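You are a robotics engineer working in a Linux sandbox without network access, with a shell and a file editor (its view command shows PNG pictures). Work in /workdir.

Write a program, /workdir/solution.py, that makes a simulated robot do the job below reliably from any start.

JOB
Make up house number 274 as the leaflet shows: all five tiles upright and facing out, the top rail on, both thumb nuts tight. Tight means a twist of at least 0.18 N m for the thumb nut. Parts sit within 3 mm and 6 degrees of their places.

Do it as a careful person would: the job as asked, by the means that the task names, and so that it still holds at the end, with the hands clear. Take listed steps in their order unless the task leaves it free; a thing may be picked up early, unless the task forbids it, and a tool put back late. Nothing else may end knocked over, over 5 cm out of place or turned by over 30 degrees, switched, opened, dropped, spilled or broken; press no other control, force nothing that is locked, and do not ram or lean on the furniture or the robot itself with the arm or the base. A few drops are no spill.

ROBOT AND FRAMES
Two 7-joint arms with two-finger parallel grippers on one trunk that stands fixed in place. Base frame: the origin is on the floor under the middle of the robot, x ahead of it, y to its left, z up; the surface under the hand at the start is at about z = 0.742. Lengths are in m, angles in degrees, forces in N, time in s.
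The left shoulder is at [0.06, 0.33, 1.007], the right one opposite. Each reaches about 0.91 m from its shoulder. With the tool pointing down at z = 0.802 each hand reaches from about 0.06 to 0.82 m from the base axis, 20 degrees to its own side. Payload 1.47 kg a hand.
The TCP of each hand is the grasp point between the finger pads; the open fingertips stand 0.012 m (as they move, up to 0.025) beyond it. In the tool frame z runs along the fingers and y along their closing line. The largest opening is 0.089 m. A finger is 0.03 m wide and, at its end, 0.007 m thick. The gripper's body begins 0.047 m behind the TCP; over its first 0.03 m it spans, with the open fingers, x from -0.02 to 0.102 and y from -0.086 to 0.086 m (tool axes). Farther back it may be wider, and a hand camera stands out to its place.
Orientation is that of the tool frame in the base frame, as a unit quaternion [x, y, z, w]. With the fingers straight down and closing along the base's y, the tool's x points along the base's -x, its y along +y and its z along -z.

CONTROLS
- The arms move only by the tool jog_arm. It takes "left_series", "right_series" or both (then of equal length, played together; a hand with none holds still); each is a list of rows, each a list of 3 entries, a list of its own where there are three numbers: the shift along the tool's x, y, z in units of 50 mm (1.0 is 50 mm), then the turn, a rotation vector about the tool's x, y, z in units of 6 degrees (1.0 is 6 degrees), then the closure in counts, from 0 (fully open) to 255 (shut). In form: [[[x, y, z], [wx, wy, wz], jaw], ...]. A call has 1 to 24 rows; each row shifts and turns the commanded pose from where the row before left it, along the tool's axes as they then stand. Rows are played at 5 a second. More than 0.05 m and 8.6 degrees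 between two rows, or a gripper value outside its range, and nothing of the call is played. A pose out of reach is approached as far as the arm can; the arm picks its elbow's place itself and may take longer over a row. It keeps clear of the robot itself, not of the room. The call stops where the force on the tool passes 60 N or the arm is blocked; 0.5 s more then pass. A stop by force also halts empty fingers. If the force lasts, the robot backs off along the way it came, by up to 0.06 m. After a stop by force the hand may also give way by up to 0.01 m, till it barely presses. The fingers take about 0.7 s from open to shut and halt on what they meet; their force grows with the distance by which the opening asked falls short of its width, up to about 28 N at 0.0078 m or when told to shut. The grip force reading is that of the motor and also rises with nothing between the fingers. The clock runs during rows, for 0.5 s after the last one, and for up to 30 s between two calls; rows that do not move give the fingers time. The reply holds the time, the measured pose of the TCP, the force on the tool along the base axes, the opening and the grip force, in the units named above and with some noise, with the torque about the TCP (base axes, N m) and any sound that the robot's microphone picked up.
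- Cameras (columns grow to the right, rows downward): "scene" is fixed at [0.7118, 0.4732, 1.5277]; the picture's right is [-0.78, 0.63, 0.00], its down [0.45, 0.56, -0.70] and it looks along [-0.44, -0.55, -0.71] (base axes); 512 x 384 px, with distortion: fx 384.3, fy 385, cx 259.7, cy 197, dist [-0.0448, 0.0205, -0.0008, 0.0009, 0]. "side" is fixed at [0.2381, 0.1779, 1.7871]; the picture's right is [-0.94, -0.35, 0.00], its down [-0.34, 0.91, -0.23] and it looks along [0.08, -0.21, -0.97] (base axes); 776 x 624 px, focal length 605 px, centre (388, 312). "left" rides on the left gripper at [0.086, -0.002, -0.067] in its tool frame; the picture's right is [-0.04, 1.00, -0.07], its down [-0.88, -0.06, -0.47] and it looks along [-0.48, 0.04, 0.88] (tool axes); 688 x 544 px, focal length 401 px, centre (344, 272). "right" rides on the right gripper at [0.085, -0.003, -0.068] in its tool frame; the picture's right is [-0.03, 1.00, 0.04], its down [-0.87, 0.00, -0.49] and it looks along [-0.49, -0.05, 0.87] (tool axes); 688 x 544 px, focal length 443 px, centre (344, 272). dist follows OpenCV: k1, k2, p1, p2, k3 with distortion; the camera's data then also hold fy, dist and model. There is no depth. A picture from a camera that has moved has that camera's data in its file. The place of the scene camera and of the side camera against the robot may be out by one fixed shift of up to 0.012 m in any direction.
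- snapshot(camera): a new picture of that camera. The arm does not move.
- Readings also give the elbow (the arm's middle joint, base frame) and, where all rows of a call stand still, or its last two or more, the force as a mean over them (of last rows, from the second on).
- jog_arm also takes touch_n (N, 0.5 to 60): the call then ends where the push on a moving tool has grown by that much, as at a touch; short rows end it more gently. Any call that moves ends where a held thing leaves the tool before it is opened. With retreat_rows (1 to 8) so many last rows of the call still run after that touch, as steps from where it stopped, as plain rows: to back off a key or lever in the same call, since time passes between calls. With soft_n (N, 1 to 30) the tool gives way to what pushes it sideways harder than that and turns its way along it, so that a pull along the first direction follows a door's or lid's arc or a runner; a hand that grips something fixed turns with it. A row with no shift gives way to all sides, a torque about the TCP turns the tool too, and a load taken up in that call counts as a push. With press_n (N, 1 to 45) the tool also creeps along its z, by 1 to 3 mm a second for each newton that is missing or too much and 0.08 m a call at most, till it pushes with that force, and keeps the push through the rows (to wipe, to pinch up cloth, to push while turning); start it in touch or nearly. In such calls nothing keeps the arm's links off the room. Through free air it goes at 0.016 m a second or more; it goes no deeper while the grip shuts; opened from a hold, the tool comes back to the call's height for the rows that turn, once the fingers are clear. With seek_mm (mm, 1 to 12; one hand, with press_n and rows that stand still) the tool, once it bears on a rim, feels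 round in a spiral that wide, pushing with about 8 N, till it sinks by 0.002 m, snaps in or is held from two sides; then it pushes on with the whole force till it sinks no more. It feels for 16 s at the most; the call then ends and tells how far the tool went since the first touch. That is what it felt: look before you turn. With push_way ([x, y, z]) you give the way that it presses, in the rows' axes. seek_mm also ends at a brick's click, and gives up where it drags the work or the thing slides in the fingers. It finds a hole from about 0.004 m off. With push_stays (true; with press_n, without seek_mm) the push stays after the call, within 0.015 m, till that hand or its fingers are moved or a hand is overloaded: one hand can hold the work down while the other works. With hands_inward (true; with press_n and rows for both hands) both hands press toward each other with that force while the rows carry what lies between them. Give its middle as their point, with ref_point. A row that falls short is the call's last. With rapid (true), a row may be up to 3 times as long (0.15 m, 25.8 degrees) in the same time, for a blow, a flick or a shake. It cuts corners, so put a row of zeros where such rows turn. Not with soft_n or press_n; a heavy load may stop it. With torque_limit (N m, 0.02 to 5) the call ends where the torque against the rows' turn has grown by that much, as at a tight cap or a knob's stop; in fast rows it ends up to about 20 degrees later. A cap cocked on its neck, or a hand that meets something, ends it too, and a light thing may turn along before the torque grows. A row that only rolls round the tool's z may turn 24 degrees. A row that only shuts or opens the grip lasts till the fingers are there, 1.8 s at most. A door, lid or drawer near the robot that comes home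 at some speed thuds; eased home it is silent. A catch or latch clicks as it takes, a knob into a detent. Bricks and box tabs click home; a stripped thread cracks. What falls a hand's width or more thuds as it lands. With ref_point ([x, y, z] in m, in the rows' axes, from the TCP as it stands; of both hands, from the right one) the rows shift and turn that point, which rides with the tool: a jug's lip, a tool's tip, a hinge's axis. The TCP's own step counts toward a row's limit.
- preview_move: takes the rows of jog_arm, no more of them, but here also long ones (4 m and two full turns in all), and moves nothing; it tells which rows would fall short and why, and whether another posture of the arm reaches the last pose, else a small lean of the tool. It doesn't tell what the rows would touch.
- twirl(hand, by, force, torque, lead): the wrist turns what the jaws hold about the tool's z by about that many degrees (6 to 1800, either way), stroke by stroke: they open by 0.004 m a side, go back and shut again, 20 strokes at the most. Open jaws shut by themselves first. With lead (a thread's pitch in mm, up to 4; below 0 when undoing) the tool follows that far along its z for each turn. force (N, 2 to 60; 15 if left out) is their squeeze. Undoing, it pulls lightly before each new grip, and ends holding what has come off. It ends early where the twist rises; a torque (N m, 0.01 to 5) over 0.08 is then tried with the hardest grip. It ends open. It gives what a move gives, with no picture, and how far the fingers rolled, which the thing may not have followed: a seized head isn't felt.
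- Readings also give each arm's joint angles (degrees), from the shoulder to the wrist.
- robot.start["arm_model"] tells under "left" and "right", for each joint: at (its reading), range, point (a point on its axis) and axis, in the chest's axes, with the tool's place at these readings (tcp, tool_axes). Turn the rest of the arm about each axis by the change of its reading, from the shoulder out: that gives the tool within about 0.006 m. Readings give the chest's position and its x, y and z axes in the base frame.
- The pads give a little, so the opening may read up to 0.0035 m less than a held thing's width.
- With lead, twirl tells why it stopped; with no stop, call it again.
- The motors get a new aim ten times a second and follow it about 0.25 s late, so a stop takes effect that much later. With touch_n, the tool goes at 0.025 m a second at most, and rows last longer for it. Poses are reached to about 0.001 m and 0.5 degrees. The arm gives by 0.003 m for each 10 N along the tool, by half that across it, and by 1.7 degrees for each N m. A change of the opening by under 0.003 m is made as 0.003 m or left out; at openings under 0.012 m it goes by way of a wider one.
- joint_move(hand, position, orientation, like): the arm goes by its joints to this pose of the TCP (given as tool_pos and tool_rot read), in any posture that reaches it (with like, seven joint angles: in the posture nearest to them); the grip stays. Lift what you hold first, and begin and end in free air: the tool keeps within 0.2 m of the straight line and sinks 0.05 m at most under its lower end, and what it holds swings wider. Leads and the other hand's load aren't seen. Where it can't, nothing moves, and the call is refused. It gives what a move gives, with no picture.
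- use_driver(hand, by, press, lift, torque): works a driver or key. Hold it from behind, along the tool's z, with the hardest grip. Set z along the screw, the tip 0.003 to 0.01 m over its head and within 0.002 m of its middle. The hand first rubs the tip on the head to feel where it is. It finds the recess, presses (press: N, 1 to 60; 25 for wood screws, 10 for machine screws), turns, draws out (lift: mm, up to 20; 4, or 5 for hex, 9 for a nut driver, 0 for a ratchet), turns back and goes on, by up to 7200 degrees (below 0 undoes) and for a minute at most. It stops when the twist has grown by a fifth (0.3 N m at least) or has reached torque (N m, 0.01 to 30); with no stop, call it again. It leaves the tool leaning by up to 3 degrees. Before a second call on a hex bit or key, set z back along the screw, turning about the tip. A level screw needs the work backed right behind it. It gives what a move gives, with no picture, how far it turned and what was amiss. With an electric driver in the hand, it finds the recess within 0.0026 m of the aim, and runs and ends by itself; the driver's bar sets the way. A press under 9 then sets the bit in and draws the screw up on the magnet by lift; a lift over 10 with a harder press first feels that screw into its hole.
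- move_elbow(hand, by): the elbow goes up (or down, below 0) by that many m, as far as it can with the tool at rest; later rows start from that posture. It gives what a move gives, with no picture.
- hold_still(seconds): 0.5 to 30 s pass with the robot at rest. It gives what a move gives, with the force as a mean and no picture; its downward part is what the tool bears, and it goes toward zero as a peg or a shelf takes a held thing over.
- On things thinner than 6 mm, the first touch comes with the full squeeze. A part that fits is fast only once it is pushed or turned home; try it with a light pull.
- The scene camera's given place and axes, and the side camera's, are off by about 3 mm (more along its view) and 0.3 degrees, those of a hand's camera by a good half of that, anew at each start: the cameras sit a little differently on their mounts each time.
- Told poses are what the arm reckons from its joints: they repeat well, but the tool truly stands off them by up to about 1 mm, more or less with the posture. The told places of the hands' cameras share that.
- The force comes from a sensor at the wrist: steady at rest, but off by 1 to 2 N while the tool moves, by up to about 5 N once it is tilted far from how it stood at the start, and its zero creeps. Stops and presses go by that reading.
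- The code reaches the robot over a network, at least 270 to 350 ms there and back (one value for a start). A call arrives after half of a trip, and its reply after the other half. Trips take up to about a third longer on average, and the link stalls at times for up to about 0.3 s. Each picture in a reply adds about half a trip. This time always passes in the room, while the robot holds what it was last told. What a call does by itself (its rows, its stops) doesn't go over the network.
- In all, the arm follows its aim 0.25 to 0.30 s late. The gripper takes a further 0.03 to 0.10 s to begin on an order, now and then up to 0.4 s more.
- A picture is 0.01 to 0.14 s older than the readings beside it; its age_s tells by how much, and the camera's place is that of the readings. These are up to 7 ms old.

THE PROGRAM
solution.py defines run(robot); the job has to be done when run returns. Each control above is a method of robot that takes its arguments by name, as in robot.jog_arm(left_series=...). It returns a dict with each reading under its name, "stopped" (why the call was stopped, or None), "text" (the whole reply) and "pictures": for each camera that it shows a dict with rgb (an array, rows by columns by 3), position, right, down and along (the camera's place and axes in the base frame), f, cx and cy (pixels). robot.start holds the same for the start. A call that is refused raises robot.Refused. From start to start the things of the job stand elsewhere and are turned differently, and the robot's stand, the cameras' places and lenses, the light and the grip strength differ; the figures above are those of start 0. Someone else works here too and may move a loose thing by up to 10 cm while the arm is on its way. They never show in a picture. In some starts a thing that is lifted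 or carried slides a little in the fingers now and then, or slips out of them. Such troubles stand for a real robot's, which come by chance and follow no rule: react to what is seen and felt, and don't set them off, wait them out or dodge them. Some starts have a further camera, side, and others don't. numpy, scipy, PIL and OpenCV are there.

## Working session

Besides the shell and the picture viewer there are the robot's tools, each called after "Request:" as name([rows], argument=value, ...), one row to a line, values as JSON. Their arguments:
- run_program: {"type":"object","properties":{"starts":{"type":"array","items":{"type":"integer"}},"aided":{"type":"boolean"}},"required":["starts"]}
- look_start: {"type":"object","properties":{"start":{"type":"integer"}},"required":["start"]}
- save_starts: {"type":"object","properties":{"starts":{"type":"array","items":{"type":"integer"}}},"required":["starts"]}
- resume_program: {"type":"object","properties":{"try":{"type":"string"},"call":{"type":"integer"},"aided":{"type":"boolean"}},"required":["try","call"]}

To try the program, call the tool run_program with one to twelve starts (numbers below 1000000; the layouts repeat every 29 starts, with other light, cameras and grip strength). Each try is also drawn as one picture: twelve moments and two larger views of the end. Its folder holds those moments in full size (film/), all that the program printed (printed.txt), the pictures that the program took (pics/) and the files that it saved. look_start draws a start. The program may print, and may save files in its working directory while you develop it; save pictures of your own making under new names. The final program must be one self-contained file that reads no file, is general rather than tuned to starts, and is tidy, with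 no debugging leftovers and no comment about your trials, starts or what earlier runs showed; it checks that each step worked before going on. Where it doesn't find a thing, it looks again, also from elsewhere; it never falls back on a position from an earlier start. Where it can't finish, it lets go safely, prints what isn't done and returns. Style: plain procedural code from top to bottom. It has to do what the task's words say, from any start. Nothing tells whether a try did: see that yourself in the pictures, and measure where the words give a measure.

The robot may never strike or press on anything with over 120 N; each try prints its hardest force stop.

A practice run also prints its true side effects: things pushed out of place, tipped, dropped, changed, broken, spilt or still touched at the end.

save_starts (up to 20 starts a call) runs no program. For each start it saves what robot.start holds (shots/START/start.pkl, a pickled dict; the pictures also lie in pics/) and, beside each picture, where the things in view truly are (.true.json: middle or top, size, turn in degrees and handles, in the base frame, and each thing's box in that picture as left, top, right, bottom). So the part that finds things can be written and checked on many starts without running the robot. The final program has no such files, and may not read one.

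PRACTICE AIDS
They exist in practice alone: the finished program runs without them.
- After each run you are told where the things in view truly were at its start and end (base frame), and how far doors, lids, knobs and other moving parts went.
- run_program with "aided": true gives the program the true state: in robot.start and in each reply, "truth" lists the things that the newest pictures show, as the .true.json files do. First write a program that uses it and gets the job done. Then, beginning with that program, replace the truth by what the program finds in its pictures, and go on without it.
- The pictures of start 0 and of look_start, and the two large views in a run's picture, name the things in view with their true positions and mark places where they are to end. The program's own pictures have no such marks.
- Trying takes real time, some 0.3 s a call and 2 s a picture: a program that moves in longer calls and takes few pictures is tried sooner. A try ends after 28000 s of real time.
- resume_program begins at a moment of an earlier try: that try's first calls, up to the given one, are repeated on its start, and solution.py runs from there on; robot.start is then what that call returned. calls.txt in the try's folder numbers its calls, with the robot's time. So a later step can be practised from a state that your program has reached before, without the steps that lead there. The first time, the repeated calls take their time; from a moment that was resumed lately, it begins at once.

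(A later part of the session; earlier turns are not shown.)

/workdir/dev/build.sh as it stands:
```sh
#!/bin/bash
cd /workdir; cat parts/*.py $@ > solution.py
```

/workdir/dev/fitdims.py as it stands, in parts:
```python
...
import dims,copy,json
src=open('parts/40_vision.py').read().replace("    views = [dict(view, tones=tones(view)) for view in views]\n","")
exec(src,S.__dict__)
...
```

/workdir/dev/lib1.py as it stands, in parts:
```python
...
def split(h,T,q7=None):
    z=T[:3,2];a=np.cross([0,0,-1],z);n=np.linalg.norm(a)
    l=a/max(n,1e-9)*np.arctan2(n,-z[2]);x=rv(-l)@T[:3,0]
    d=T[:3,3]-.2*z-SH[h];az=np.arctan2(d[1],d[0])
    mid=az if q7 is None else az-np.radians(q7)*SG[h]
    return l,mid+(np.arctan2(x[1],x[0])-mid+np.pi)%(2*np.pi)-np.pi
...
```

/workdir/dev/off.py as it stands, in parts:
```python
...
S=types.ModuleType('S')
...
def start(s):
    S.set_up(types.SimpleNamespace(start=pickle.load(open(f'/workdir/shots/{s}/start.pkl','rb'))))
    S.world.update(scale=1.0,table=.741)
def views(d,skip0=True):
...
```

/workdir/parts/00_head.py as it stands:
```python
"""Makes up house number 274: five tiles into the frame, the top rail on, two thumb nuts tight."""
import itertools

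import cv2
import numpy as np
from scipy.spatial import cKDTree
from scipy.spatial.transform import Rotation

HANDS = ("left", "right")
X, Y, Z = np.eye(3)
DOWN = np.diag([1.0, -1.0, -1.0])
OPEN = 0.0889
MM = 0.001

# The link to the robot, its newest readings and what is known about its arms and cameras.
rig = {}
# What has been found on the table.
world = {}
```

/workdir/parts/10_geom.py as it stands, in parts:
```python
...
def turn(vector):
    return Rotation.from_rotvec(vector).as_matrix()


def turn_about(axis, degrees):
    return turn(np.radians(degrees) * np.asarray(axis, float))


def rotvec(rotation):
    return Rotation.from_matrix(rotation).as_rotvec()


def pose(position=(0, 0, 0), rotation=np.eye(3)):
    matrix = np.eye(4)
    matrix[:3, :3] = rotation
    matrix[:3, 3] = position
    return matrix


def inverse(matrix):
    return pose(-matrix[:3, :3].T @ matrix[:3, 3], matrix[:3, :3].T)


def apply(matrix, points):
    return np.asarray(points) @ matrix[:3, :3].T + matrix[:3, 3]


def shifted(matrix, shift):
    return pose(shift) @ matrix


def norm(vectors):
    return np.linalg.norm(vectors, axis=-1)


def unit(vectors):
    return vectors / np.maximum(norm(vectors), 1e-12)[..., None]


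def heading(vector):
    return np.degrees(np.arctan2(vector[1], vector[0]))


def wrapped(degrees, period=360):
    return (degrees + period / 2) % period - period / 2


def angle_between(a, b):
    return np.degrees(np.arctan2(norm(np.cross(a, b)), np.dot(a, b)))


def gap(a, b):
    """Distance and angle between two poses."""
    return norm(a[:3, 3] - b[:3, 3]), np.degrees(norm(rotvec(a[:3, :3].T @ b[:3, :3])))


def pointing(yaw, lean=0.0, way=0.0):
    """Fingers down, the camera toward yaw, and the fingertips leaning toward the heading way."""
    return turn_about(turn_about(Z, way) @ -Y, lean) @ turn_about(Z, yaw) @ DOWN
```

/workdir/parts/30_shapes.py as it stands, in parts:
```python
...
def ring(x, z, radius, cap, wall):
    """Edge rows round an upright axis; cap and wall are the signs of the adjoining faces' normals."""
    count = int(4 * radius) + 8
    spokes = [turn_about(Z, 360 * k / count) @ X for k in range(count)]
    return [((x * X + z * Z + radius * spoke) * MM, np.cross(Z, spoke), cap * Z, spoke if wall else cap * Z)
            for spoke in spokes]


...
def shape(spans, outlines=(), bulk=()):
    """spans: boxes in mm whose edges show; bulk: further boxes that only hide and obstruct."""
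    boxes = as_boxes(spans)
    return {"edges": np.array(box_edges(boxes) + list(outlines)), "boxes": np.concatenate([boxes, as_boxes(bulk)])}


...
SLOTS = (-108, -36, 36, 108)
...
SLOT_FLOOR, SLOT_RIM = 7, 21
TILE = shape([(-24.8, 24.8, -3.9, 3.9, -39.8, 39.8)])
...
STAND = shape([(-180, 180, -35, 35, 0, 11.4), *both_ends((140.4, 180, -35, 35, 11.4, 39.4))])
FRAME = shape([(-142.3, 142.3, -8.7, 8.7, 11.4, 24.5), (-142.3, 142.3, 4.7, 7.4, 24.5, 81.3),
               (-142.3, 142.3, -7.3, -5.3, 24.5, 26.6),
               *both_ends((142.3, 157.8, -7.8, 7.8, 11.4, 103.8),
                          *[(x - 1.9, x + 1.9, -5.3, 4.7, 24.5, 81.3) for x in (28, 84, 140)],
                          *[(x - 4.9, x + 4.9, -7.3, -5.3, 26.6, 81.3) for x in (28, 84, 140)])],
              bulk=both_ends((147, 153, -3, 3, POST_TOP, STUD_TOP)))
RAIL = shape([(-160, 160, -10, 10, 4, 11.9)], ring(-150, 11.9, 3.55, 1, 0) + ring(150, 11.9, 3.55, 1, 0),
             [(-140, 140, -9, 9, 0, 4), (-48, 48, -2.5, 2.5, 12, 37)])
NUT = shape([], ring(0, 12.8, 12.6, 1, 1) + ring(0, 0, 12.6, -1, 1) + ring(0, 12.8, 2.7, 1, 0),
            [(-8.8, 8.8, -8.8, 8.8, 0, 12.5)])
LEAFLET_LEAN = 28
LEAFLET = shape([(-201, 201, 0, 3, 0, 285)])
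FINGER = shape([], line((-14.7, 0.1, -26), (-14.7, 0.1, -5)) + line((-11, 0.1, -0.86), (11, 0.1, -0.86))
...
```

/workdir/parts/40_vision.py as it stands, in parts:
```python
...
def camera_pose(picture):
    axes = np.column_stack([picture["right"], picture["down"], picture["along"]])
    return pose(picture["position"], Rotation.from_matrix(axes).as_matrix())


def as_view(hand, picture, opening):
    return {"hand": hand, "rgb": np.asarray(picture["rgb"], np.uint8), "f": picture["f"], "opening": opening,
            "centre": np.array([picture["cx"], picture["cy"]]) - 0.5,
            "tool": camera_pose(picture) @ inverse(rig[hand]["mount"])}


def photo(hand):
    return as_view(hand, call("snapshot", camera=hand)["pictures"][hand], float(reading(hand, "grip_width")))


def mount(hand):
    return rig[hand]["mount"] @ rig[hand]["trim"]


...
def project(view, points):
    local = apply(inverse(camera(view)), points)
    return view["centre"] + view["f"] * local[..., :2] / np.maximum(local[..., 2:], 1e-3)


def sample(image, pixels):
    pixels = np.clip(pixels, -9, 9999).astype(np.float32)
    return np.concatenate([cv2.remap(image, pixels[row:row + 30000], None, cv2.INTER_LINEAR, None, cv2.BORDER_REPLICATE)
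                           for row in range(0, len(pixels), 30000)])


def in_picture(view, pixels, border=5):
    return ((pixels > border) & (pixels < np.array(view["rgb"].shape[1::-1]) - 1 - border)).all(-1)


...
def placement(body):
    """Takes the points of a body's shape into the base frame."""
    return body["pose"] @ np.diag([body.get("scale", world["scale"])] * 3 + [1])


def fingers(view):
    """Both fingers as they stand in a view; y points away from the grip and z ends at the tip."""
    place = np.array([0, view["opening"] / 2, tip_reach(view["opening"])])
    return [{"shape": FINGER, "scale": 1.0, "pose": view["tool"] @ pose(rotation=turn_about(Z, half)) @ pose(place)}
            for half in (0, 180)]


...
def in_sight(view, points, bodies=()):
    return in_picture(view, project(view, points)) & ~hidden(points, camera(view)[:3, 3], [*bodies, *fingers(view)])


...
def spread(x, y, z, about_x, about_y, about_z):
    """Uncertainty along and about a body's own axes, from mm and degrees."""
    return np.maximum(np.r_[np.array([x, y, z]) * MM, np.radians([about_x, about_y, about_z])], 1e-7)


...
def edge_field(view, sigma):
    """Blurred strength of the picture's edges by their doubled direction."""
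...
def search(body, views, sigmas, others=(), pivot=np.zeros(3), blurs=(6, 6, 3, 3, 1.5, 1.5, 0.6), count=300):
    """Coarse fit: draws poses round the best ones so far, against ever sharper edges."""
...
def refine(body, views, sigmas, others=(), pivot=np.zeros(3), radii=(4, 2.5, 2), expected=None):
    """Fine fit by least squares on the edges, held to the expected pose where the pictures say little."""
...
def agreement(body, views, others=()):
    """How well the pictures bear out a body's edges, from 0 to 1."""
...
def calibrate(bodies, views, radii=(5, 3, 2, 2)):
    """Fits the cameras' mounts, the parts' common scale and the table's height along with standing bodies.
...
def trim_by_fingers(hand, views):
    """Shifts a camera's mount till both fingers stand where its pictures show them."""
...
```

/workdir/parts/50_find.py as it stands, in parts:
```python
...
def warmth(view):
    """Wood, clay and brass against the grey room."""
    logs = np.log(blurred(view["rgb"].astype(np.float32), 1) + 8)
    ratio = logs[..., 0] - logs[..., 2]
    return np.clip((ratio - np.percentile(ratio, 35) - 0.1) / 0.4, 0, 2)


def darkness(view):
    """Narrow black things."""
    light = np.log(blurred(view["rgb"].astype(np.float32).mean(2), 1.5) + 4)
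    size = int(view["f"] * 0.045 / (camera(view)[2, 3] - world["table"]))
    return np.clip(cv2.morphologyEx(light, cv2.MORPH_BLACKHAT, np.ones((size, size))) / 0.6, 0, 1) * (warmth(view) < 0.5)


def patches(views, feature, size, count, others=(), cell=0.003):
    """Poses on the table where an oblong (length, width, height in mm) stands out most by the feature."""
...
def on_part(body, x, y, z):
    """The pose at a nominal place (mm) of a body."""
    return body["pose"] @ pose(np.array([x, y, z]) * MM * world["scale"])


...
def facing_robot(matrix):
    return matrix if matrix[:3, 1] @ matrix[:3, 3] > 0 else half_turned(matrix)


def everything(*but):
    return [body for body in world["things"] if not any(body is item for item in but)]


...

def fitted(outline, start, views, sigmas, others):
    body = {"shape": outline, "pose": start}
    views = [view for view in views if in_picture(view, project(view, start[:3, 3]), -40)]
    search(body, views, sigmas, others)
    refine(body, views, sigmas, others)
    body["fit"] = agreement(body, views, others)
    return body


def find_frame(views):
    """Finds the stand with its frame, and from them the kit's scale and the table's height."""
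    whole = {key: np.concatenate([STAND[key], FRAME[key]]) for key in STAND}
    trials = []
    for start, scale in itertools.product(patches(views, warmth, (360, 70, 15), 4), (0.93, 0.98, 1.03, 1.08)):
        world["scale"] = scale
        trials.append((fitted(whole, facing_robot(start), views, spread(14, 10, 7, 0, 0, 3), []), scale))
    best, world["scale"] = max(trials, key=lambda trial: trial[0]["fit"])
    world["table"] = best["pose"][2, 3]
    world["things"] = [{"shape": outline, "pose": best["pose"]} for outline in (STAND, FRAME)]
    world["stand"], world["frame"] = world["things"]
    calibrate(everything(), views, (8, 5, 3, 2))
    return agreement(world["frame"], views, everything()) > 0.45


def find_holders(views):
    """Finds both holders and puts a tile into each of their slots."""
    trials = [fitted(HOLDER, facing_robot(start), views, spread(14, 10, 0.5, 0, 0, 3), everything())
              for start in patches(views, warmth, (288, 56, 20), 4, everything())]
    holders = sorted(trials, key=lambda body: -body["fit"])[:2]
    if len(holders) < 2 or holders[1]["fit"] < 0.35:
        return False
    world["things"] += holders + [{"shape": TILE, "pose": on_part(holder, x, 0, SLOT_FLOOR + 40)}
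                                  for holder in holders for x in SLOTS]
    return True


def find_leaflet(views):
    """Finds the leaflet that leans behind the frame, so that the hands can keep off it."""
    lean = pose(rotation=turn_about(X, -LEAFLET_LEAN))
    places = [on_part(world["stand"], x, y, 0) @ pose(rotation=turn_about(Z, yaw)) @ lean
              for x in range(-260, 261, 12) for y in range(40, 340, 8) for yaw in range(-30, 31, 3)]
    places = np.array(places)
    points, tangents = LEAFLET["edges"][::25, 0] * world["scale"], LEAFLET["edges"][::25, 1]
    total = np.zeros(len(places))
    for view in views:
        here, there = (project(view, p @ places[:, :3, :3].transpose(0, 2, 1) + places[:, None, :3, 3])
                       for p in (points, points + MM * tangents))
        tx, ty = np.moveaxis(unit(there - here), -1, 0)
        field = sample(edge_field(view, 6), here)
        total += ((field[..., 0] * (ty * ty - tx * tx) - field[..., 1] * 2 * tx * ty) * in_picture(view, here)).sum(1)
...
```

```bash
cd /workdir && cat > parts/20_arm.py <<'E'
# ---------------------------------------------------------------- arms

def set_up(robot):
    start = robot.start
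    rig.clear()
    rig.update(robot=robot, readings=start)
    world.clear()
    world.update(scale=1.0, table=TABLE, things=[])
    for hand in HANDS:
        model = start["arm_model"][hand]
        joints = np.array(model["point"])
        to_tool = model["tcp"] - joints[5]
        rig[hand] = {
            "shoulder": joints[1] + start["chest position"],
            "upper": norm(joints[3] - joints[1]),
            "fore": norm(joints[5] - joints[3]),
            "offset": norm(np.cross(to_tool, model["axis"][6])),
            "length": abs(to_tool @ model["axis"][6]),
            "mount": inverse(tool(hand)) @ camera_pose(start["pictures"][hand]),
            "trim": np.eye(4),
            "opening": OPEN,
            "held": None,
        }


def call(control, **arguments):
    reply = getattr(rig["robot"], control)(**arguments)
    if "left_tool_pos" in reply:
        before = {hand: tool(hand) for hand in HANDS}
        rig["readings"] = reply
        for hand in HANDS:
            if rig[hand]["held"]:
                rig[hand]["held"]["pose"] = tool(hand) @ inverse(before[hand]) @ rig[hand]["held"]["pose"]
    return reply


def reading(hand, name):
    return np.array(rig["readings"][f"{hand}_{name}"])


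def tool(hand):
    return pose(reading(hand, "tool_pos"), Rotation.from_quat(reading(hand, "tool_rot")).as_matrix())


def width(hand):
    return float(reading(hand, "grip_width"))


def other(hand):
    return HANDS[1 - HANDS.index(hand)]


def series(hand, poses):
    """The rows that lead the tool from where it is through the poses."""
    closure = int(np.clip(round(255 * (1 - rig[hand]["opening"] / OPEN)), 0, 255))
    steps = [inverse(start) @ end for start, end in zip([tool(hand), *poses], poses)]
    return {f"{hand}_series": [[(step[:3, 3] / 0.05).tolist(), (np.degrees(rotvec(step[:3, :3])) / 6).tolist(), closure]
                               for step in steps]}


def follow(hand, poses, **options):
    """Leads the tool through the poses; returns why it was stopped, or None."""
    for first in range(0, len(poses), 24):
        if np.any(np.greater(gap(tool(hand), poses[first]), (0.0495, 8.5))):
            return "the arm fell short"
        stopped = call("jog_arm", **series(hand, poses[first:first + 24]), **options)["stopped"]
        if stopped:
            return stopped
    return None


def glide(hand, target, stride=0.02, **options):
    """A short straight move."""
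    start = tool(hand)
    step = inverse(start) @ target
    count = int(max(np.divide(gap(start, target), (stride, 6)))) + 1
    return follow(hand, [start @ pose(t * step[:3, 3], turn(t * rotvec(step[:3, :3])))
                         for t in np.arange(1, count + 1) / count], **options)


def set_jaws(hand, opening):
    rig[hand]["opening"] = min(opening, OPEN)
    follow(hand, [tool(hand)] * 2)


def tip_reach(opening):
    """How far the fingertips stand beyond the TCP; they swing on links as they close."""
    return np.sqrt(0.055 ** 2 - (0.0355 - (OPEN - opening) / 2) ** 2) - 0.030


def wrist(hand, target):
    """The wrist joint's place from the shoulder, with the tool at the target."""
    axis = target[:3, 2]
    root = target[:3, 3] - rig[hand]["length"] * axis - rig[hand]["shoulder"]
    return root - rig[hand]["offset"] * unit(root - axis * (root @ axis))


def slack(hand, target):
    """How much farther the arm could stretch."""
    return rig[hand]["upper"] + rig[hand]["fore"] - norm(wrist(hand, target))


def lean_and_yaw(hand, target, roll=0.0):
    """Splits an orientation; the yaw is counted so that the last joint stays within half a turn of roll."""
    lean = unit(np.cross(-Z, target[:3, 2])) * np.radians(angle_between(-Z, target[:3, 2]))
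    middle = heading(wrist(hand, target)) + roll
    return lean, middle + wrapped(heading(turn(-lean) @ target[:3, 0]) - middle)


def strain(hand, target):
    """How awkward a pose is for the arm: 0 at ease, infinite out of reach."""
    joint, spare = wrist(hand, target), slack(hand, target)
    if spare < 0.008 or norm(joint[:2]) < 0.1 or norm(joint) < 0.17 or joint[0] < -0.02:
        return np.inf
    roll = abs(lean_and_yaw(hand, target)[1] - heading(joint))
    excess = np.maximum([(0.07 - spare) / 0.03, (0.26 - norm(joint)) / 0.05, (roll - 100) / 35], 0)
    return np.inf if roll > 155 else excess @ excess


def path(hand, targets, start=None):
    """Poses from the tool's present one through the targets, never across the last joint's stop."""
    roll = 0.0
    if start is None:
        start, roll = tool(hand), reading(hand, "joint angles")[6] * (1 if hand == "left" else -1)
    lean, yaw = lean_and_yaw(hand, start, roll)
    poses = []
    for target in targets:
        end_lean, end_yaw = lean_and_yaw(hand, target)
        shift = target[:3, 3] - start[:3, 3]
        count = int(max(norm(shift) / 0.04, np.hypot(np.degrees(norm(end_lean - lean)), end_yaw - yaw) / 7)) + 1
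        for t in np.r_[np.arange(0.5, count) / count, 1]:
            rotation = turn(lean + t * (end_lean - lean)) @ pointing(yaw + t * (end_yaw - yaw))
            poses.append(pose(start[:3, 3] + t * shift, rotation))
        start, lean, yaw = target, end_lean, end_yaw
    return poses


def raise_elbow(hand):
    """Brings the elbow back up if it has wandered to one side."""
    joint = wrist(hand, tool(hand))
    aside = (reading(hand, "elbow") - rig[hand]["shoulder"]) @ unit(np.cross(Z, joint))
    if abs(aside) > 0.09:
        with contextlib.suppress(rig["robot"].Refused):
            call("move_elbow", hand=hand, by=0.2)


E
python3 - <<'E'
s=open('parts/00_head.py').read()
s=s.replace("import itertools","import contextlib\nimport itertools").replace("MM = 0.001\n","MM = 0.001\nTABLE = 0.742\n")
open('parts/00_head.py','w').write(s)
s=open('parts/30_shapes.py').read()
s=s.replace("LEAFLET_LEAN = 28\nLEAFLET = shape([(-201, 201, 0, 3, 0, 285)])","LEAFLET_LEAN = 30\nLEAFLET = shape([(-210, 210, 0, 3, 0, 297)])\nEASEL = shape([], bulk=[(-230, 230, -4, 30, -10, 315)])")
s=s.rstrip()+'''
PALM = shape([], bulk=[(-12, 12, -66, 66, -80, -28), (-24, 32, -55, 55, -120, -44), (-46, 46, -55, 55, -300, -110),
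                       (-60, -24, -20, 20, -120, -75), (68, 120, -26, 26, -105, -52), (30, 100, -22, 22, -135, -85)])
FOREARM = shape([], bulk=[(-350, 50, -65, 65, -55, 55)])
SLAB = shape([], bulk=[(-500, 1500, -1500, 1500, -100, 0)])


'''
open('parts/30_shapes.py','w').write(s)
s=open('parts/40_vision.py').read()
s=s.replace('float(reading(hand, "grip_width"))','width(hand)')
open('parts/40_vision.py','w').write(s)
s=open('parts/50_find.py').read()
a=s.index("def everything(");b=s.index("def fitted(")
s=s[:a]+s[b:]
s=s[:s.index("def find_frame(")]+'''def find_frame(views):
    """Finds the stand with its frame, and from them the kit's scale and the table's height."""
    whole = {key: np.concatenate([STAND[key], FRAME[key]]) for key in STAND}
    starts = patches(views, lambda view: np.minimum(2 * warmth(view) + darkness(view), 1), (360, 70, 15), 6)
    trials = []
    for start, scale in itertools.product(starts, (0.93, 0.98, 1.03, 1.08)):
        world["scale"] = scale
        trials.append((fitted(whole, facing_robot(start), views, spread(14, 10, 7, 0, 0, 3)), scale))
    best, world["scale"] = max(trials, key=lambda trial: trial[0]["fit"])
    world["table"] = best["pose"][2, 3]
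    world["stand"], world["frame"] = ({"shape": outline, "pose": best["pose"]} for outline in (STAND, FRAME))
    world["things"] += [world["stand"], world["frame"]]
    calibrate(everything(), views, (8, 5, 3, 2))
    return agreement(world["frame"], views, everything()) > 0.55


def best_places(outline, views, feature, size, count):
    """Fits a shape to the likeliest patches on the table; the best fit comes first."""
    sigmas = spread(3 + size[0] / 30, 3 + size[1] / 8, 0.5, 0, 0, 3)
    trials = [fitted(outline, facing_robot(start), views, sigmas)
              for start in patches(views, feature, size, count, everything())]
    found = []
    for body in sorted(trials, key=lambda trial: -trial["fit"]):
        if body["fit"] > 0.52 and all(gap(body["pose"], item["pose"])[0] > 0.015 for item in found + everything()):
            found.append(body)
    return found


def find_holders(views):
    return best_places(HOLDER, views, warmth, (288, 56, 20), 5)


def find_rails(views):
    return best_places(RAIL, views, darkness, (320, 20, 11), 3)


def find_nuts(views):
    return [body for body in best_places(NUT, views, warmth, (22, 22, 11), 8) if is_brass_ring(body, views)]


def is_brass_ring(nut, views):
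    """Whether the top is evenly yellow round a darker hole, in most pictures that show it."""
    spots = apply(placement(nut), np.array([row[0] for row in ring(0, 12.8, 7.5, 1, 0)] + [12.8 * MM * Z]))
    votes = []
    for view in views:
        if in_sight(view, spots, everything()).all():
            logs = np.log(sample(view["rgb"], project(view, spots)[None])[0] + 8.0)
            red, green, blue = np.median(logs[:-1], 0)
            votes.append(green - blue > 0.2 and red > green - 0.1 and red - logs[-1, 0] > 0.1 and logs[:-1, 0].std() < 0.2)
    return 2 * sum(votes) >= max(len(votes), 1)


def find_leaflet(views):
    """Finds the leaflet that leans behind the frame, so that the hands can keep off it."""
    turns = [pose(rotation=turn_about(Z, yaw) @ turn_about(X, -LEAFLET_LEAN)) for yaw in range(-30, 31, 3)]
    places = np.array([on_part(world["stand"], x, y, 5) @ turned
                       for x in range(-280, 281, 14) for y in range(40, 360, 8) for turned in turns])
    points, tangents = LEAFLET["edges"][::25, 0], LEAFLET["edges"][::25, 1]
    total = np.zeros(len(places))
    for view in views:
        here, there = (project(view, p @ places[:, :3, :3].transpose(0, 2, 1) + places[:, None, :3, 3])
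                       for p in (points, points + MM * tangents))
        tx, ty = np.moveaxis(unit(there - here), -1, 0)
        field = sample(edge_field(view, 6), here)
        total += ((field[..., 0] * (ty * ty - tx * tx) - field[..., 1] * 2 * tx * ty) * in_picture(view, here)).sum(1)
    trials = [fitted(LEAFLET, places[total.argmax()], views, spread(20, 8, 1, 1, 0, 2), scale=scale)
              for scale in (0.92, 0.96, 1.0, 1.04, 1.08)]
    return dict(max(trials, key=lambda body: body["fit"]), shape=EASEL)


'''
s=s.replace('''def fitted(outline, start, views, sigmas, others):
    body = {"shape": outline, "pose": start}
    views = [view for view in views if in_picture(view, project(view, start[:3, 3]), -40)]
    search(body, views, sigmas, others)
    refine(body, views, sigmas, others)
    body["fit"] = agreement(body, views, others)
''','''def fitted(outline, start, views, sigmas, **traits):
    body = {"shape": outline, "pose": start, **traits}
    views = [view for view in views if in_picture(view, project(view, start[:3, 3]), -40)]
    search(body, views, sigmas, everything())
    refine(body, views, sigmas, everything())
    body["fit"] = agreement(body, views, everything())
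''')
open('parts/50_find.py','w').write(s)
E
cat > parts/45_move.py <<'E'
# ---------------------------------------------------------------- moving among the things

def everything(*but):
    return [body for body in world["things"] if not any(body is item for item in but)]


def of_shape(outline):
    return [body for body in world["things"] if body["shape"] is outline]


def solids(bodies):
    """Middles and half axes of the bodies' boxes in the base frame."""
    placed = [(placement(body), body["shape"]["boxes"]) for body in bodies]
    return (np.concatenate([apply(matrix, boxes.mean(2)) for matrix, boxes in placed]),
            np.concatenate([np.diff(boxes) / 2 * matrix[:3, :3].T for matrix, boxes in placed]))


def clearance(movers, obstacles):
    """A lower bound, by separating axes, of the movers' distance from the obstacles and the table."""
    table = {"shape": SLAB, "pose": pose(world["table"] * Z)}
    (a, a_axes), (b, b_axes) = solids(movers), solids([table, *obstacles])
    i, j = np.nonzero((np.abs(a[:, None] - b) < np.abs(a_axes).sum(1)[:, None] + np.abs(b_axes).sum(1) + 0.04).all(2))
    both = np.concatenate([a_axes[i], b_axes[j]], 1)
    ways = unit(np.concatenate([both, np.cross(a_axes[i][:, :, None], b_axes[j][:, None]).reshape(-1, 9, 3)], 1))
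    apart = np.abs(ways @ (a[i] - b[j])[..., None])[..., 0] - np.abs(ways @ both.transpose(0, 2, 1)).sum(2)
    return apart.max(1).min(initial=0.04)


def gripper(hand, target, opening):
    joint = wrist(hand, target)
    forearm = pose(rig[hand]["shoulder"] + joint, turn_about(Z, heading(joint)))
    return fingers({"tool": target, "opening": opening}) + [{"shape": PALM, "scale": 1.0, "pose": target},
                                                            {"shape": FOREARM, "scale": 1.0, "pose": forearm}]


def room(hand, target):
    """The clearance that the hand, with what it holds, would have at the target."""
    held = rig[hand]["held"]
    load = [dict(held, pose=target @ inverse(tool(hand)) @ held["pose"])] if held else []
    return clearance(gripper(hand, target, max(width(hand), rig[hand]["opening"])) + load, everything(held))


def aloft(hand, target, level, back=0.0):
    """The target raised to a level, and drawn toward the shoulder by back or as far as the reach demands."""
    inward = -unit(wrist(hand, target) * (X + Y))
    target = shifted(target, (level - target[2, 3]) * Z + back * inward * (slack(hand, target) < 0.25))
    while slack(hand, target) < 0.02:
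        target = shifted(target, 0.005 * inward)
    return target


def travel(hand, target):
    """Goes to the target by the lowest route that keeps clear of everything; tells whether it got there."""
    ends = [(end, room(hand, end) - 2 * MM) for end in (tool(hand), target)]
    top = max(end[2, 3] for end, _ in ends)
    routes = [[]] + [[aloft(hand, end, top + rise, back) for end, _ in ends]
                     for rise in (0, 0.04, 0.08, 0.14, 0.2, 0.28) for back in (0, 0.09)]
    best, most = None, -np.inf
    for route in routes:
        poses = path(hand, route + [target])
        spare = min(room(hand, step) - min(0.025, *(free + 0.25 * gap(step, end)[0] for end, free in ends))
                    for step in poses)
        if spare > most:
            best, most = poses, spare
        if spare > 0:
            break
    if most < -0.018 or follow(hand, best):
        return False
    raise_elbow(hand)
    return np.all(np.less(gap(tool(hand), target), (0.006, 2.5)))


def park(hand):
    side = 1 if hand == "left" else -1
    rest = pose(rig[hand]["shoulder"] + [0.22, side * 0.15, 0.11], pointing(side * 20))
    if gap(tool(hand), rest)[0] > 0.02:
        travel(hand, rest)


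def viewpoints(hands, point, toward, distance):
    """Hands and free poses from which they see the point, as nearly as may be from that direction."""
    options = []
    leans = [(0, 0), (-15, 0), (20, 0), (40, 0), (60, 0), (25, 70), (25, -70)]
    for hand, yaw, (lean, way), far in itertools.product(hands, range(-150, 151, 30), leans, (1, 1.3, 1.8)):
        outward = heading(point - rig[hand]["shoulder"])
        rotation = pointing(outward + yaw, lean, outward + way)
        ray = rotation @ mount(hand)[:3, :3] @ unit(Z - 0.15 * Y)
        target = pose(point - far * distance * ray - rotation @ mount(hand)[:3, 3], rotation)
        cost = (angle_between(-ray, toward) / 14) ** 2 + 5 * far + np.dot(gap(tool(hand), target), (2, 0.006))
        options.append((cost + strain(hand, target), hand, target))
    for cost, hand, target in sorted(options, key=lambda option: option[0]):
        if cost < np.inf and room(hand, target) > 0.025:
            yield hand, target


def look_at(point, toward, distance, hands=HANDS):
    for hand, target in itertools.islice(viewpoints(hands, point, toward, distance), 4):
        park(other(hand))
        if not rig[hand]["held"]:
            rig[hand]["opening"] = OPEN
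        if travel(hand, target):
            return photo(hand)
    raise RuntimeError("no hand gets to a place from which it could see the parts")


E
cat > parts/55_survey.py <<'E'
def overview(shift):
    """Pictures of the whole work area from high above, by each hand in turn."""
    stations = {"right": [(0.48, -0.22, 22), (0.70, -0.18, 29), (0.65, -0.48, 29), (0.48, -0.58, 22)],
                "left": [(0.48, 0.02, 22), (0.69, 0.03, 29), (0.69, 0.28, 29), (0.48, 0.28, 22)]}
    views = []
    for hand, places in stations.items():
        park(other(hand))
        rig[hand]["opening"] = OPEN
        for x, y, lean in places:
            rotation = pointing(0, lean)
            travel(hand, pose(np.array([x, y, 1.23]) + shift - rotation @ mount(hand)[:3, 3], rotation))
            views.append(photo(hand))
    return views


def survey():
    """Finds every part of the kit; if one is missing, it looks again from other places."""
    views = [as_view(hand, rig["robot"].start["pictures"][hand], width(hand)) for hand in HANDS]
    for hand in HANDS:
        glide(hand, aloft(hand, tool(hand), 1.12, 0.05), 0.04)
    for shift in OVERVIEW_SHIFTS:
        views += overview(shift)
        world.update(scale=1.0, table=TABLE, things=[])
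        for hand in HANDS:
            trim_by_fingers(hand, views)
        if not find_frame(views):
            continue
        world["things"] += [find_leaflet(views)]
        world["things"] += find_holders(views)[:2]
        world["things"] += [{"shape": TILE, "pose": on_part(holder, x, 0, SLOT_FLOOR + 40), "holder": holder}
                            for holder in of_shape(HOLDER) for x in SLOTS]
        world["things"] += find_rails(views)[:1]
        world["things"] += find_nuts(views)[:2]
        if [len(of_shape(outline)) for outline in (HOLDER, RAIL, NUT)] == [2, 1, 2]:
            return views
    raise RuntimeError("the frame, the two holders, the rail and the two nuts were not all found")


E
sed -i 's/^TABLE = 0.742$/TABLE = 0.742\nOVERVIEW_SHIFTS = ((0, 0, 0), (-0.05, -0.09, 0.02), (-0.02, 0.09, 0))/' parts/00_head.py
cat > dev/x_log.py <<'E'
import time as _time
_logf = open("log.txt", "w")
_depth = [0]
_t0 = _time.time()
_n = [0]
def _fmt(v):
    if isinstance(v, np.ndarray):
        if v.shape == (4, 4):
            R = v[:3, :3]
            up = R[:, 2] * (1 if R[2, 2] > 0 else -1)
            return "<%.1f %.1f %.1f y%.1f t%.1f@%d>" % (*(v[:3, 3] * 1000), heading(R[:, 0]), angle_between(up, Z), heading(R[:, 2]))
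        return str(np.round(v, 4).tolist()) if v.size < 8 else "arr"
    if isinstance(v, dict):
        if "shape" in v:
            n = [k for k in ("TILE", "HOLDER", "STAND", "FRAME", "RAIL", "NUT", "EASEL") if globals()[k] is v["shape"]]
            return "%s%s%s%s" % (n[0] if n else "?", v.get("face", ""), _fmt(v["pose"]), " fit%.2f" % v["fit"] if "fit" in v else "")
        if "rgb" in v: return "view%s" % v.get("n", "")
        return "{" + " ".join("%s=%s" % (k, _fmt(x)) for k, x in v.items()) + "}"
    if isinstance(v, (list, tuple)): return "[" + ", ".join(_fmt(x) for x in v[:6]) + ("..%d" % len(v) if len(v) > 6 else "") + "]"
    if isinstance(v, float): return "%.4g" % v
    if callable(v): return v.__name__
    return str(v)
def log(*a):
    _logf.write("%s%s\n" % (" " * _depth[0], " ".join(_fmt(x) for x in a))); _logf.flush()
def _wrap(name):
    f = globals()[name]
    def g(*a, **k):
        log(">" + name, *a, *([k] if k else []), "  [t%.0f r%.0f]" % (rig["readings"]["time_s"], _time.time() - _t0)); _depth[0] += 1
        try: r = f(*a, **k)
        finally: _depth[0] -= 1
        log("<" + name, r, *[x for x in a if isinstance(x, dict) and "shape" in x])
        return r
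    globals()[name] = g
_call = call
def call(control, **k):
    try: r = _call(control, **k)
    except Exception as e:
        _n[0] += 1; log("#%d" % _n[0], control, "REFUSED", str(e)[:200]); raise
    _n[0] += 1
    h = k.get("hand") or k.get("camera") or ("left" if "left_series" in k else "right")
    o = {a: (len(b) if "series" in a else b) for a, b in k.items()}
    if "left_tool_pos" in r:
        extra = [l for l in r["text"].split("\n") if not l.startswith(("left_", "right_", "time_s", "chest"))]
        log("#%d" % _n[0], control, o, tool(h), "w%.1f" % (width(h) * 1000), "F", np.round(reading(h, "contact_force"), 1), "T", np.round(reading(h, "ft_torque"), 2), "q", np.round(reading(h, "joint angles")).astype(int), "|".join(extra)[:400])
    else: log("#%d" % _n[0], control, o, r["text"][:300] if control != "snapshot" else "")
    return r
_photo = photo
_meta = {}
def photo(hand):
    import pickle, copy
    v = _photo(hand); v["n"] = _n[0]
    names = {id(globals()[k]): k for k in ("TILE", "HOLDER", "STAND", "FRAME", "RAIL", "NUT", "EASEL")}
    idx = {id(b): i for i, b in enumerate(world["things"])}
    _meta[_n[0]] = dict(hand=hand, opening=v["opening"], scale=world["scale"], table=world["table"], trims={h: rig[h]["trim"] for h in HANDS}, mounts={h: rig[h]["mount"] for h in HANDS},
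        held={h: idx.get(id(rig[h]["held"])) for h in HANDS}, asked={h: rig[h]["opening"] for h in HANDS},
        things=[{k: (names[id(x)] if k == "shape" else idx.get(id(x)) if k == "holder" else copy.deepcopy(x)) for k, x in b.items()} for b in world["things"]])
    pickle.dump(_meta, open("meta.pkl", "wb"))
    return v
for _name in "survey find_frame find_holders find_rails find_nuts find_leaflet look_at travel read_tiles plan take put_in locate relocate find_again check_hold set_tile set_rail set_nut settle lower release tighten is_seated fit_tile fit_rail fit_nut pick_up line_up match".split():
    if _name in globals(): _wrap(_name)
E
cat > dev/x_read.py <<'E'
def run(robot):
    set_up(robot)
    survey()
    for holder in of_shape(HOLDER):
        for side in (1,-1):
            look_at(on_part(holder,0,0,50)[:3,3], unit(side*holder["pose"][:3,1]+Z), .27)
    photo('left')
    print('ok')
E
sed -i 's/    S.world.update(scale=1.0,table=.741)//' dev/off.py
cat > dev/t5.py <<'E'
from off import *
for s in map(int,sys.argv[1:]):
    start(s);V=views(f'runs/007_start{s}',False);t=time.time()
    for h in S.HANDS:S.trim_by_fingers(h,V)
    T=things(s)
    def near(b,n):
        c=[t for t in T if n in t['name']]
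        if not c:return None
        c=min(c,key=lambda t:S.norm(np.array(t['centre'][:2])-b['pose'][:2,3]));return round(float(S.norm(b['pose'][:2,3]-c['centre'][:2])*1000),1),round(float(b.get('fit',0)),2)
    ok=S.find_frame(V);o=[s,ok,round(S.agreement(S.world['frame'],V,S.everything()),2),near(S.world['frame'],'frame')]
    L=S.find_leaflet(V);o+=['leaf',near(L,'leaf'),round(L['fit'],2),L['scale']];S.world['things'].append(L)
    H=S.find_holders(V);o+=['H',[near(b,'holder') for b in H]];S.world['things']+=H[:2]
    S.world["things"] += [{"shape": S.TILE, "pose": S.on_part(h, x, 0, 47)} for h in H[:2] for x in S.SLOTS]
    R=S.find_rails(V);S.world['things']+=R[:1]
    print(*o,'R',[near(b,'rail') for b in R],'N',[near(b,'nut') for b in S.find_nuts(V)],round(time.time()-t))
E
export OMP_NUM_THREADS=1; (python3 dev/t5.py 0 2 5 8 11 12 > /tmp/a.txt 2>&1 & python3 dev/t5.py 13 14 15 16 19 21 > /tmp/b.txt 2>&1; wait); cat /tmp/a.txt /tmp/b.txt
```

```text
0 True 0.75 (1.1, 0.0) leaf (98.5, 0.72) 0.72 1.04 H [(1.3, 0.77), (0.6, 0.71)] R [(1.2, 0.75)] N [(1.3, 0.81), (0.8, 0.79)] 27
2 True 0.8 (0.6, 0.0) leaf None 0.79 1.0 H [(0.6, 0.76), (0.1, 0.72)] R [(0.4, 0.81)] N [(0.2, 0.8), (0.2, 0.74)] 29
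5 True 0.7 (1.1, 0.0) leaf (103.3, 0.85) 0.85 1.04 H [(0.7, 0.8), (0.4, 0.76)] R [(0.5, 0.78)] N [(0.5, 0.78), (0.5, 0.75)] 29
8 True 0.7 (0.1, 0.0) leaf (99.5, 0.82) 0.82 1.04 H [(0.4, 0.81), (0.6, 0.76)] R [(0.6, 0.82)] N [(0.3, 0.82), (0.4, 0.77)] 29
11 True 0.75 (0.8, 0.0) leaf (93.7, 0.78) 0.78 0.96 H [(0.1, 0.77), (1.4, 0.75)] R [(0.2, 0.77), (255.5, 0.53)] N [(0.8, 0.83), (0.8, 0.8)] 22
12 True 0.6 None leaf None 0.76 1.0 H [(3.0, 0.65), (5.7, 0.64), (302.4, 0.57), (192.9, 0.56)] R [(5.4, 0.7), (1049.5, 0.64)] N [(0.6, 0.73), (2.9, 0.67)] 29
13 True 0.77 (2.2, 0.0) leaf (101.5, 0.81) 0.81 1.08 H [(1.5, 0.77), (356.5, 0.68)] R [(2.7, 0.8)] N [(2.8, 0.79), (3.0, 0.76)] 28
14 True 0.69 (0.9, 0.0) leaf (98.0, 0.77) 0.77 0.96 H [(1.0, 0.84), (0.8, 0.73)] R [(1.0, 0.83)] N [(0.7, 0.74), (1.3, 0.7)] 27
15 True 0.74 (0.4, 0.0) leaf None 0.8 1.04 H [(0.8, 0.75), (1.0, 0.7)] R [(0.3, 0.83)] N [(0.1, 0.75), (1.0, 0.73)] 29
16 True 0.68 (0.6, 0.0) leaf None 0.76 1.08 H [(0.9, 0.76), (0.4, 0.72)] R [(0.7, 0.83)] N [(0.6, 0.74), (0.5, 0.71)] 28
19 True 0.78 None leaf None 0.92 1.08 H [(0.5, 0.79), (1.2, 0.75)] R [(0.9, 0.81)] N [(1.0, 0.8), (1.2, 0.72)] 23
21 True 0.69 None leaf None 0.85 1.08 H [(348.6, 0.77), (0.6, 0.77)] R [(0.2, 0.77)] N [(0.8, 0.69), (1.3, 0.66)] 28
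```

```bash
cd /workdir && python3 - <<'E'
s=open('parts/50_find.py').read()
s=s.replace('''    trials = []
    for start, scale in itertools.product(starts, (0.93, 0.98, 1.03, 1.08)):
        world["scale"] = scale
        trials.append((fitted(whole, facing_robot(start), views, spread(14, 10, 7, 0, 0, 3)), scale))
    best, world["scale"] = max(trials, key=lambda trial: trial[0]["fit"])
    world["table"] = best["pose"][2, 3]
''','''    for scales in ((0.95, 1.0, 1.05), np.arange(0.91, 1.11, 0.024)):
        trials = [fitted(whole, facing_robot(start), views, spread(14, 10, 7, 0, 0, 3), scale=scale)
                  for start in starts for scale in scales]
        best = max(trials, key=lambda trial: trial["fit"])
        starts = [shifted(best["pose"], (TABLE - best["pose"][2, 3]) / 2 * Z)]
    world["scale"], world["table"] = best["scale"], best["pose"][2, 3]
''')
s=s.replace('''              for start in patches(views, feature, size, count, everything())]
''','''              for start in patches(views, feature, size, count, everything())
              if gap(start, world["frame"]["pose"])[0] < 0.7]
''')
open('parts/50_find.py','w').write(s)
E
export OMP_NUM_THREADS=1; (python3 dev/t5.py 0 11 12 > /tmp/a.txt 2>&1 & python3 dev/t5.py 14 16 21 > /tmp/b.txt 2>&1; wait); cat /tmp/a.txt /tmp/b.txt; bash dev/build.sh dev/x_log.py dev/x_read.py
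```

```text
0 True 0.75 (1.0, 0.0) leaf (98.5, 0.72) 0.72 1.04 H [(1.3, 0.77), (0.6, 0.71)] R [(1.2, 0.75)] N [(1.3, 0.81), (0.8, 0.79)] 30
11 True 0.75 (0.8, 0.0) leaf (93.7, 0.78) 0.78 0.96 H [(0.1, 0.77), (1.4, 0.75)] R [(0.2, 0.77), (255.5, 0.53)] N [(0.8, 0.83), (0.8, 0.8)] 27
12 True 0.76 None leaf None 0.76 1.0 H [(0.6, 0.78), (0.8, 0.75)] R [(0.5, 0.76)] N [(0.6, 0.82), (0.7, 0.75)] 32
14 True 0.69 (0.9, 0.0) leaf (98.0, 0.77) 0.77 0.96 H [(1.0, 0.84), (0.8, 0.73)] R [(1.0, 0.83)] N [(0.8, 0.74), (1.3, 0.7)] 30
16 True 0.68 (0.6, 0.0) leaf None 0.76 1.08 H [(0.9, 0.76), (0.4, 0.72)] R [(0.6, 0.83)] N [(0.6, 0.74), (0.5, 0.71)] 31
21 True 0.69 None leaf None 0.85 1.08 H [(348.7, 0.77), (0.6, 0.77)] R [(0.2, 0.77)] N [(0.8, 0.69), (1.3, 0.66)] 29
```

Request:
run_program(starts=[0,28])

```text
start 0: the simulator could not run this start; take another

start 28: the simulator could not run this start; take another
```

```bash
cd /workdir; ls runs; ls runs/008* 2>/dev/null; python3 -c "
import ast;ast.parse(open('solution.py').read());print('parses')"; wc solution.py; free -m | head -2
```

```text
003_start0
004_start0
005_start0
006_start0
007_start0
007_start11
007_start12
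007_start13
007_start14
007_start15
007_start16
007_start19
007_start2
007_start21
007_start5
007_start8
008_start0
008_start28
runs/008_start0:
log.txt
pics
printed.txt
solution.py

runs/008_start28:
log.txt
pics
printed.txt
solution.py
parses
  933  5477 43084 solution.py
               total        used        free      shared  buff/cache   available
Mem:            3983         296        3758          13         105        3687
```

Request:
run_program(starts=[29])

```text
start 29: the simulator could not run this start; take another
```

```bash
cd /workdir; for d in runs/008* runs/009*; do echo == $d; ls -la --time-style=full-iso $d $d/pics | head -20; tail -5 $d/log.txt | cut -c1-300; cat $d/printed.txt | tail -5; done
```

```text
== runs/008_start0
runs/008_start0:
total 64
drwxr-xr-x  4 agent agent  4096 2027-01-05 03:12:25.962892332 +0000 .
drwxr-xr-x 21 agent agent  4096 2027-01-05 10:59:51.895917388 +0000 ..
drwxr-xr-x  2 agent agent  4096 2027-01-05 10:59:05.647915698 +0000 .link
-rw-r--r--  1 agent agent   501 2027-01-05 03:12:27.220440465 +0000 log.txt
drwxr-xr-x  2 agent agent  4096 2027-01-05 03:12:25.685109827 +0000 pics
-rw-r--r--  1 agent agent     0 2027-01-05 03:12:25.635486750 +0000 printed.txt
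-rw-r--r--  1 agent agent 43084 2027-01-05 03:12:25.364421386 +0000 solution.py

runs/008_start0/pics:
total 2208
drwxr-xr-x 2 agent agent   4096 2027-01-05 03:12:25.685109827 +0000 .
drwxr-xr-x 4 agent agent   4096 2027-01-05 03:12:25.962892332 +0000 ..
-rw-r--r-- 1 agent agent    198 1970-01-01 00:00:00.000000000 +0000 000_left.json
-rw-r--r-- 1 agent agent 553011 1970-01-01 00:00:00.000000000 +0000 000_left.png
-rw-r--r-- 1 agent agent    201 1970-01-01 00:00:00.000000000 +0000 000_right.json
-rw-r--r-- 1 agent agent 597184 1970-01-01 00:00:00.000000000 +0000 000_right.png
-rw-r--r-- 1 agent agent    276 1970-01-01 00:00:00.000000000 +0000 000_scene.json
-rw-r--r-- 1 agent agent 271766 1970-01-01 00:00:00.000000000 +0000 000_scene.png
>survey   [t0 r0]
 #1 jog_arm {left_series=2} <366.1 225.1 1119.6 y-179.9 t0.2@0> w88.9 F [-0.3, -0.2, -0.6] T [0.04, -0.03, -0.01] q [68, -37, -32, 118, -19, 94, -140] left joints allow a turn about the tool's z of: [90.0, -360.0]
 #2 jog_arm {right_series=3} <422.3 -203.6 1120.3 y179.9 t0.3@44> w88.9 F [0.0, -0.2, 0.3] T [0.03, 0.0, 0.0] q [90, -34, -50, 108, -25, 94, -137] right joints allow a turn about the tool's z of: [330.0, -80.0]
 >travel left <280.0 480.1 1117.0 y20.0 t0.0@0>   [t3 r1]
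== runs/008_start28
runs/008_start28:
total 64
drwxr-xr-x  4 agent agent  4096 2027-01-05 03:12:25.966892332 +0000 .
drwxr-xr-x 21 agent agent  4096 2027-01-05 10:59:51.895917388 +0000 ..
drwxr-xr-x  2 agent agent  4096 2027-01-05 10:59:05.651915698 +0000 .link
-rw-r--r--  1 agent agent   503 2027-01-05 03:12:27.203404876 +0000 log.txt
drwxr-xr-x  2 agent agent  4096 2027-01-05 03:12:25.684261787 +0000 pics
-rw-r--r--  1 agent agent     0 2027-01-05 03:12:25.635486750 +0000 printed.txt
-rw-r--r--  1 agent agent 43084 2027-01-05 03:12:25.362923196 +0000 solution.py

runs/008_start28/pics:
total 1840
drwxr-xr-x 2 agent agent   4096 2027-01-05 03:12:25.684261787 +0000 .
drwxr-xr-x 4 agent agent   4096 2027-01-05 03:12:25.966892332 +0000 ..
-rw-r--r-- 1 agent agent    197 1970-01-01 00:00:00.000000000 +0000 000_left.json
-rw-r--r-- 1 agent agent 462625 1970-01-01 00:00:00.000000000 +0000 000_left.png
-rw-r--r-- 1 agent agent    198 1970-01-01 00:00:00.000000000 +0000 000_right.json
-rw-r--r-- 1 agent agent 462674 1970-01-01 00:00:00.000000000 +0000 000_right.png
-rw-r--r-- 1 agent agent    278 1970-01-01 00:00:00.000000000 +0000 000_scene.json
-rw-r--r-- 1 agent agent 253582 1970-01-01 00:00:00.000000000 +0000 000_scene.png
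>survey   [t0 r0]
 #1 jog_arm {left_series=2} <358.8 235.8 1120.1 y-179.9 t0.3@-26> w88.9 F [0.0, -0.4, -0.1] T [0.06, 0.01, 0.01] q [67, -39, -32, 119, -20, 95, -140] left joints allow a turn about the tool's z of: [100.0, -360.0]
 #2 jog_arm {right_series=3} <371.2 -215.5 1120.3 y180.0 t0.1@0> w88.9 F [-0.1, -0.1, 0.2] T [0.02, -0.02, 0.0] q [63, -33, -29, 117, -16, 92, -143] right joints allow a turn about the tool's z of: [360.0, -90.0]
 >travel left <280.2 480.0 1117.0 y20.0 t0.0@0>   [t3 r1]
== runs/009_start29
runs/009_start29:
total 64
drwxr-xr-x  4 agent agent  4096 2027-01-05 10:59:52.971917427 +0000 .
drwxr-xr-x 21 agent agent  4096 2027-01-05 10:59:51.895917388 +0000 ..
drwxr-xr-x  2 agent agent  4096 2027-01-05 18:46:32.224940777 +0000 .link
-rw-r--r--  1 agent agent   502 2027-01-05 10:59:54.359917478 +0000 log.txt
drwxr-xr-x  2 agent agent  4096 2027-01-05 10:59:52.240504462 +0000 pics
-rw-r--r--  1 agent agent     0 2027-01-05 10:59:52.209909933 +0000 printed.txt
-rw-r--r--  1 agent agent 43084 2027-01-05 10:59:51.904183882 +0000 solution.py

runs/009_start29/pics:
total 1668
drwxr-xr-x 2 agent agent   4096 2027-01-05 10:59:52.240504462 +0000 .
drwxr-xr-x 4 agent agent   4096 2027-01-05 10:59:52.971917427 +0000 ..
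-rw-r--r-- 1 agent agent    199 1970-01-01 00:00:00.000000000 +0000 000_left.json
-rw-r--r-- 1 agent agent 432072 1970-01-01 00:00:00.000000000 +0000 000_left.png
-rw-r--r-- 1 agent agent    199 1970-01-01 00:00:00.000000000 +0000 000_right.json
-rw-r--r-- 1 agent agent 422629 1970-01-01 00:00:00.000000000 +0000 000_right.png
-rw-r--r-- 1 agent agent    275 1970-01-01 00:00:00.000000000 +0000 000_scene.json
-rw-r--r-- 1 agent agent 237342 1970-01-01 00:00:00.000000000 +0000 000_scene.png
>survey   [t0 r0]
 #1 jog_arm {left_series=2} <364.5 228.2 1119.8 y-179.8 t0.2@-44> w88.8 F [-0.2, -0.1, 0.0] T [0.02, -0.01, 0.01] q [87, -46, -40, 117, -28, 100, -129] left joints allow a turn about the tool's z of: [90.0, -360.0]
 #2 jog_arm {right_series=2} <327.9 -154.6 1119.5 y180.0 t0.1@0> w88.8 F [0.0, 0.1, -0.1] T [-0.01, 0.0, 0.0] q [56, -31, -16, 119, -8, 91, -138] right joints allow a turn about the tool's z of: [360.0, -110.0]
 >travel left <280.0 480.1 1117.0 y20.0 t0.0@0>   [t3 r1]
```

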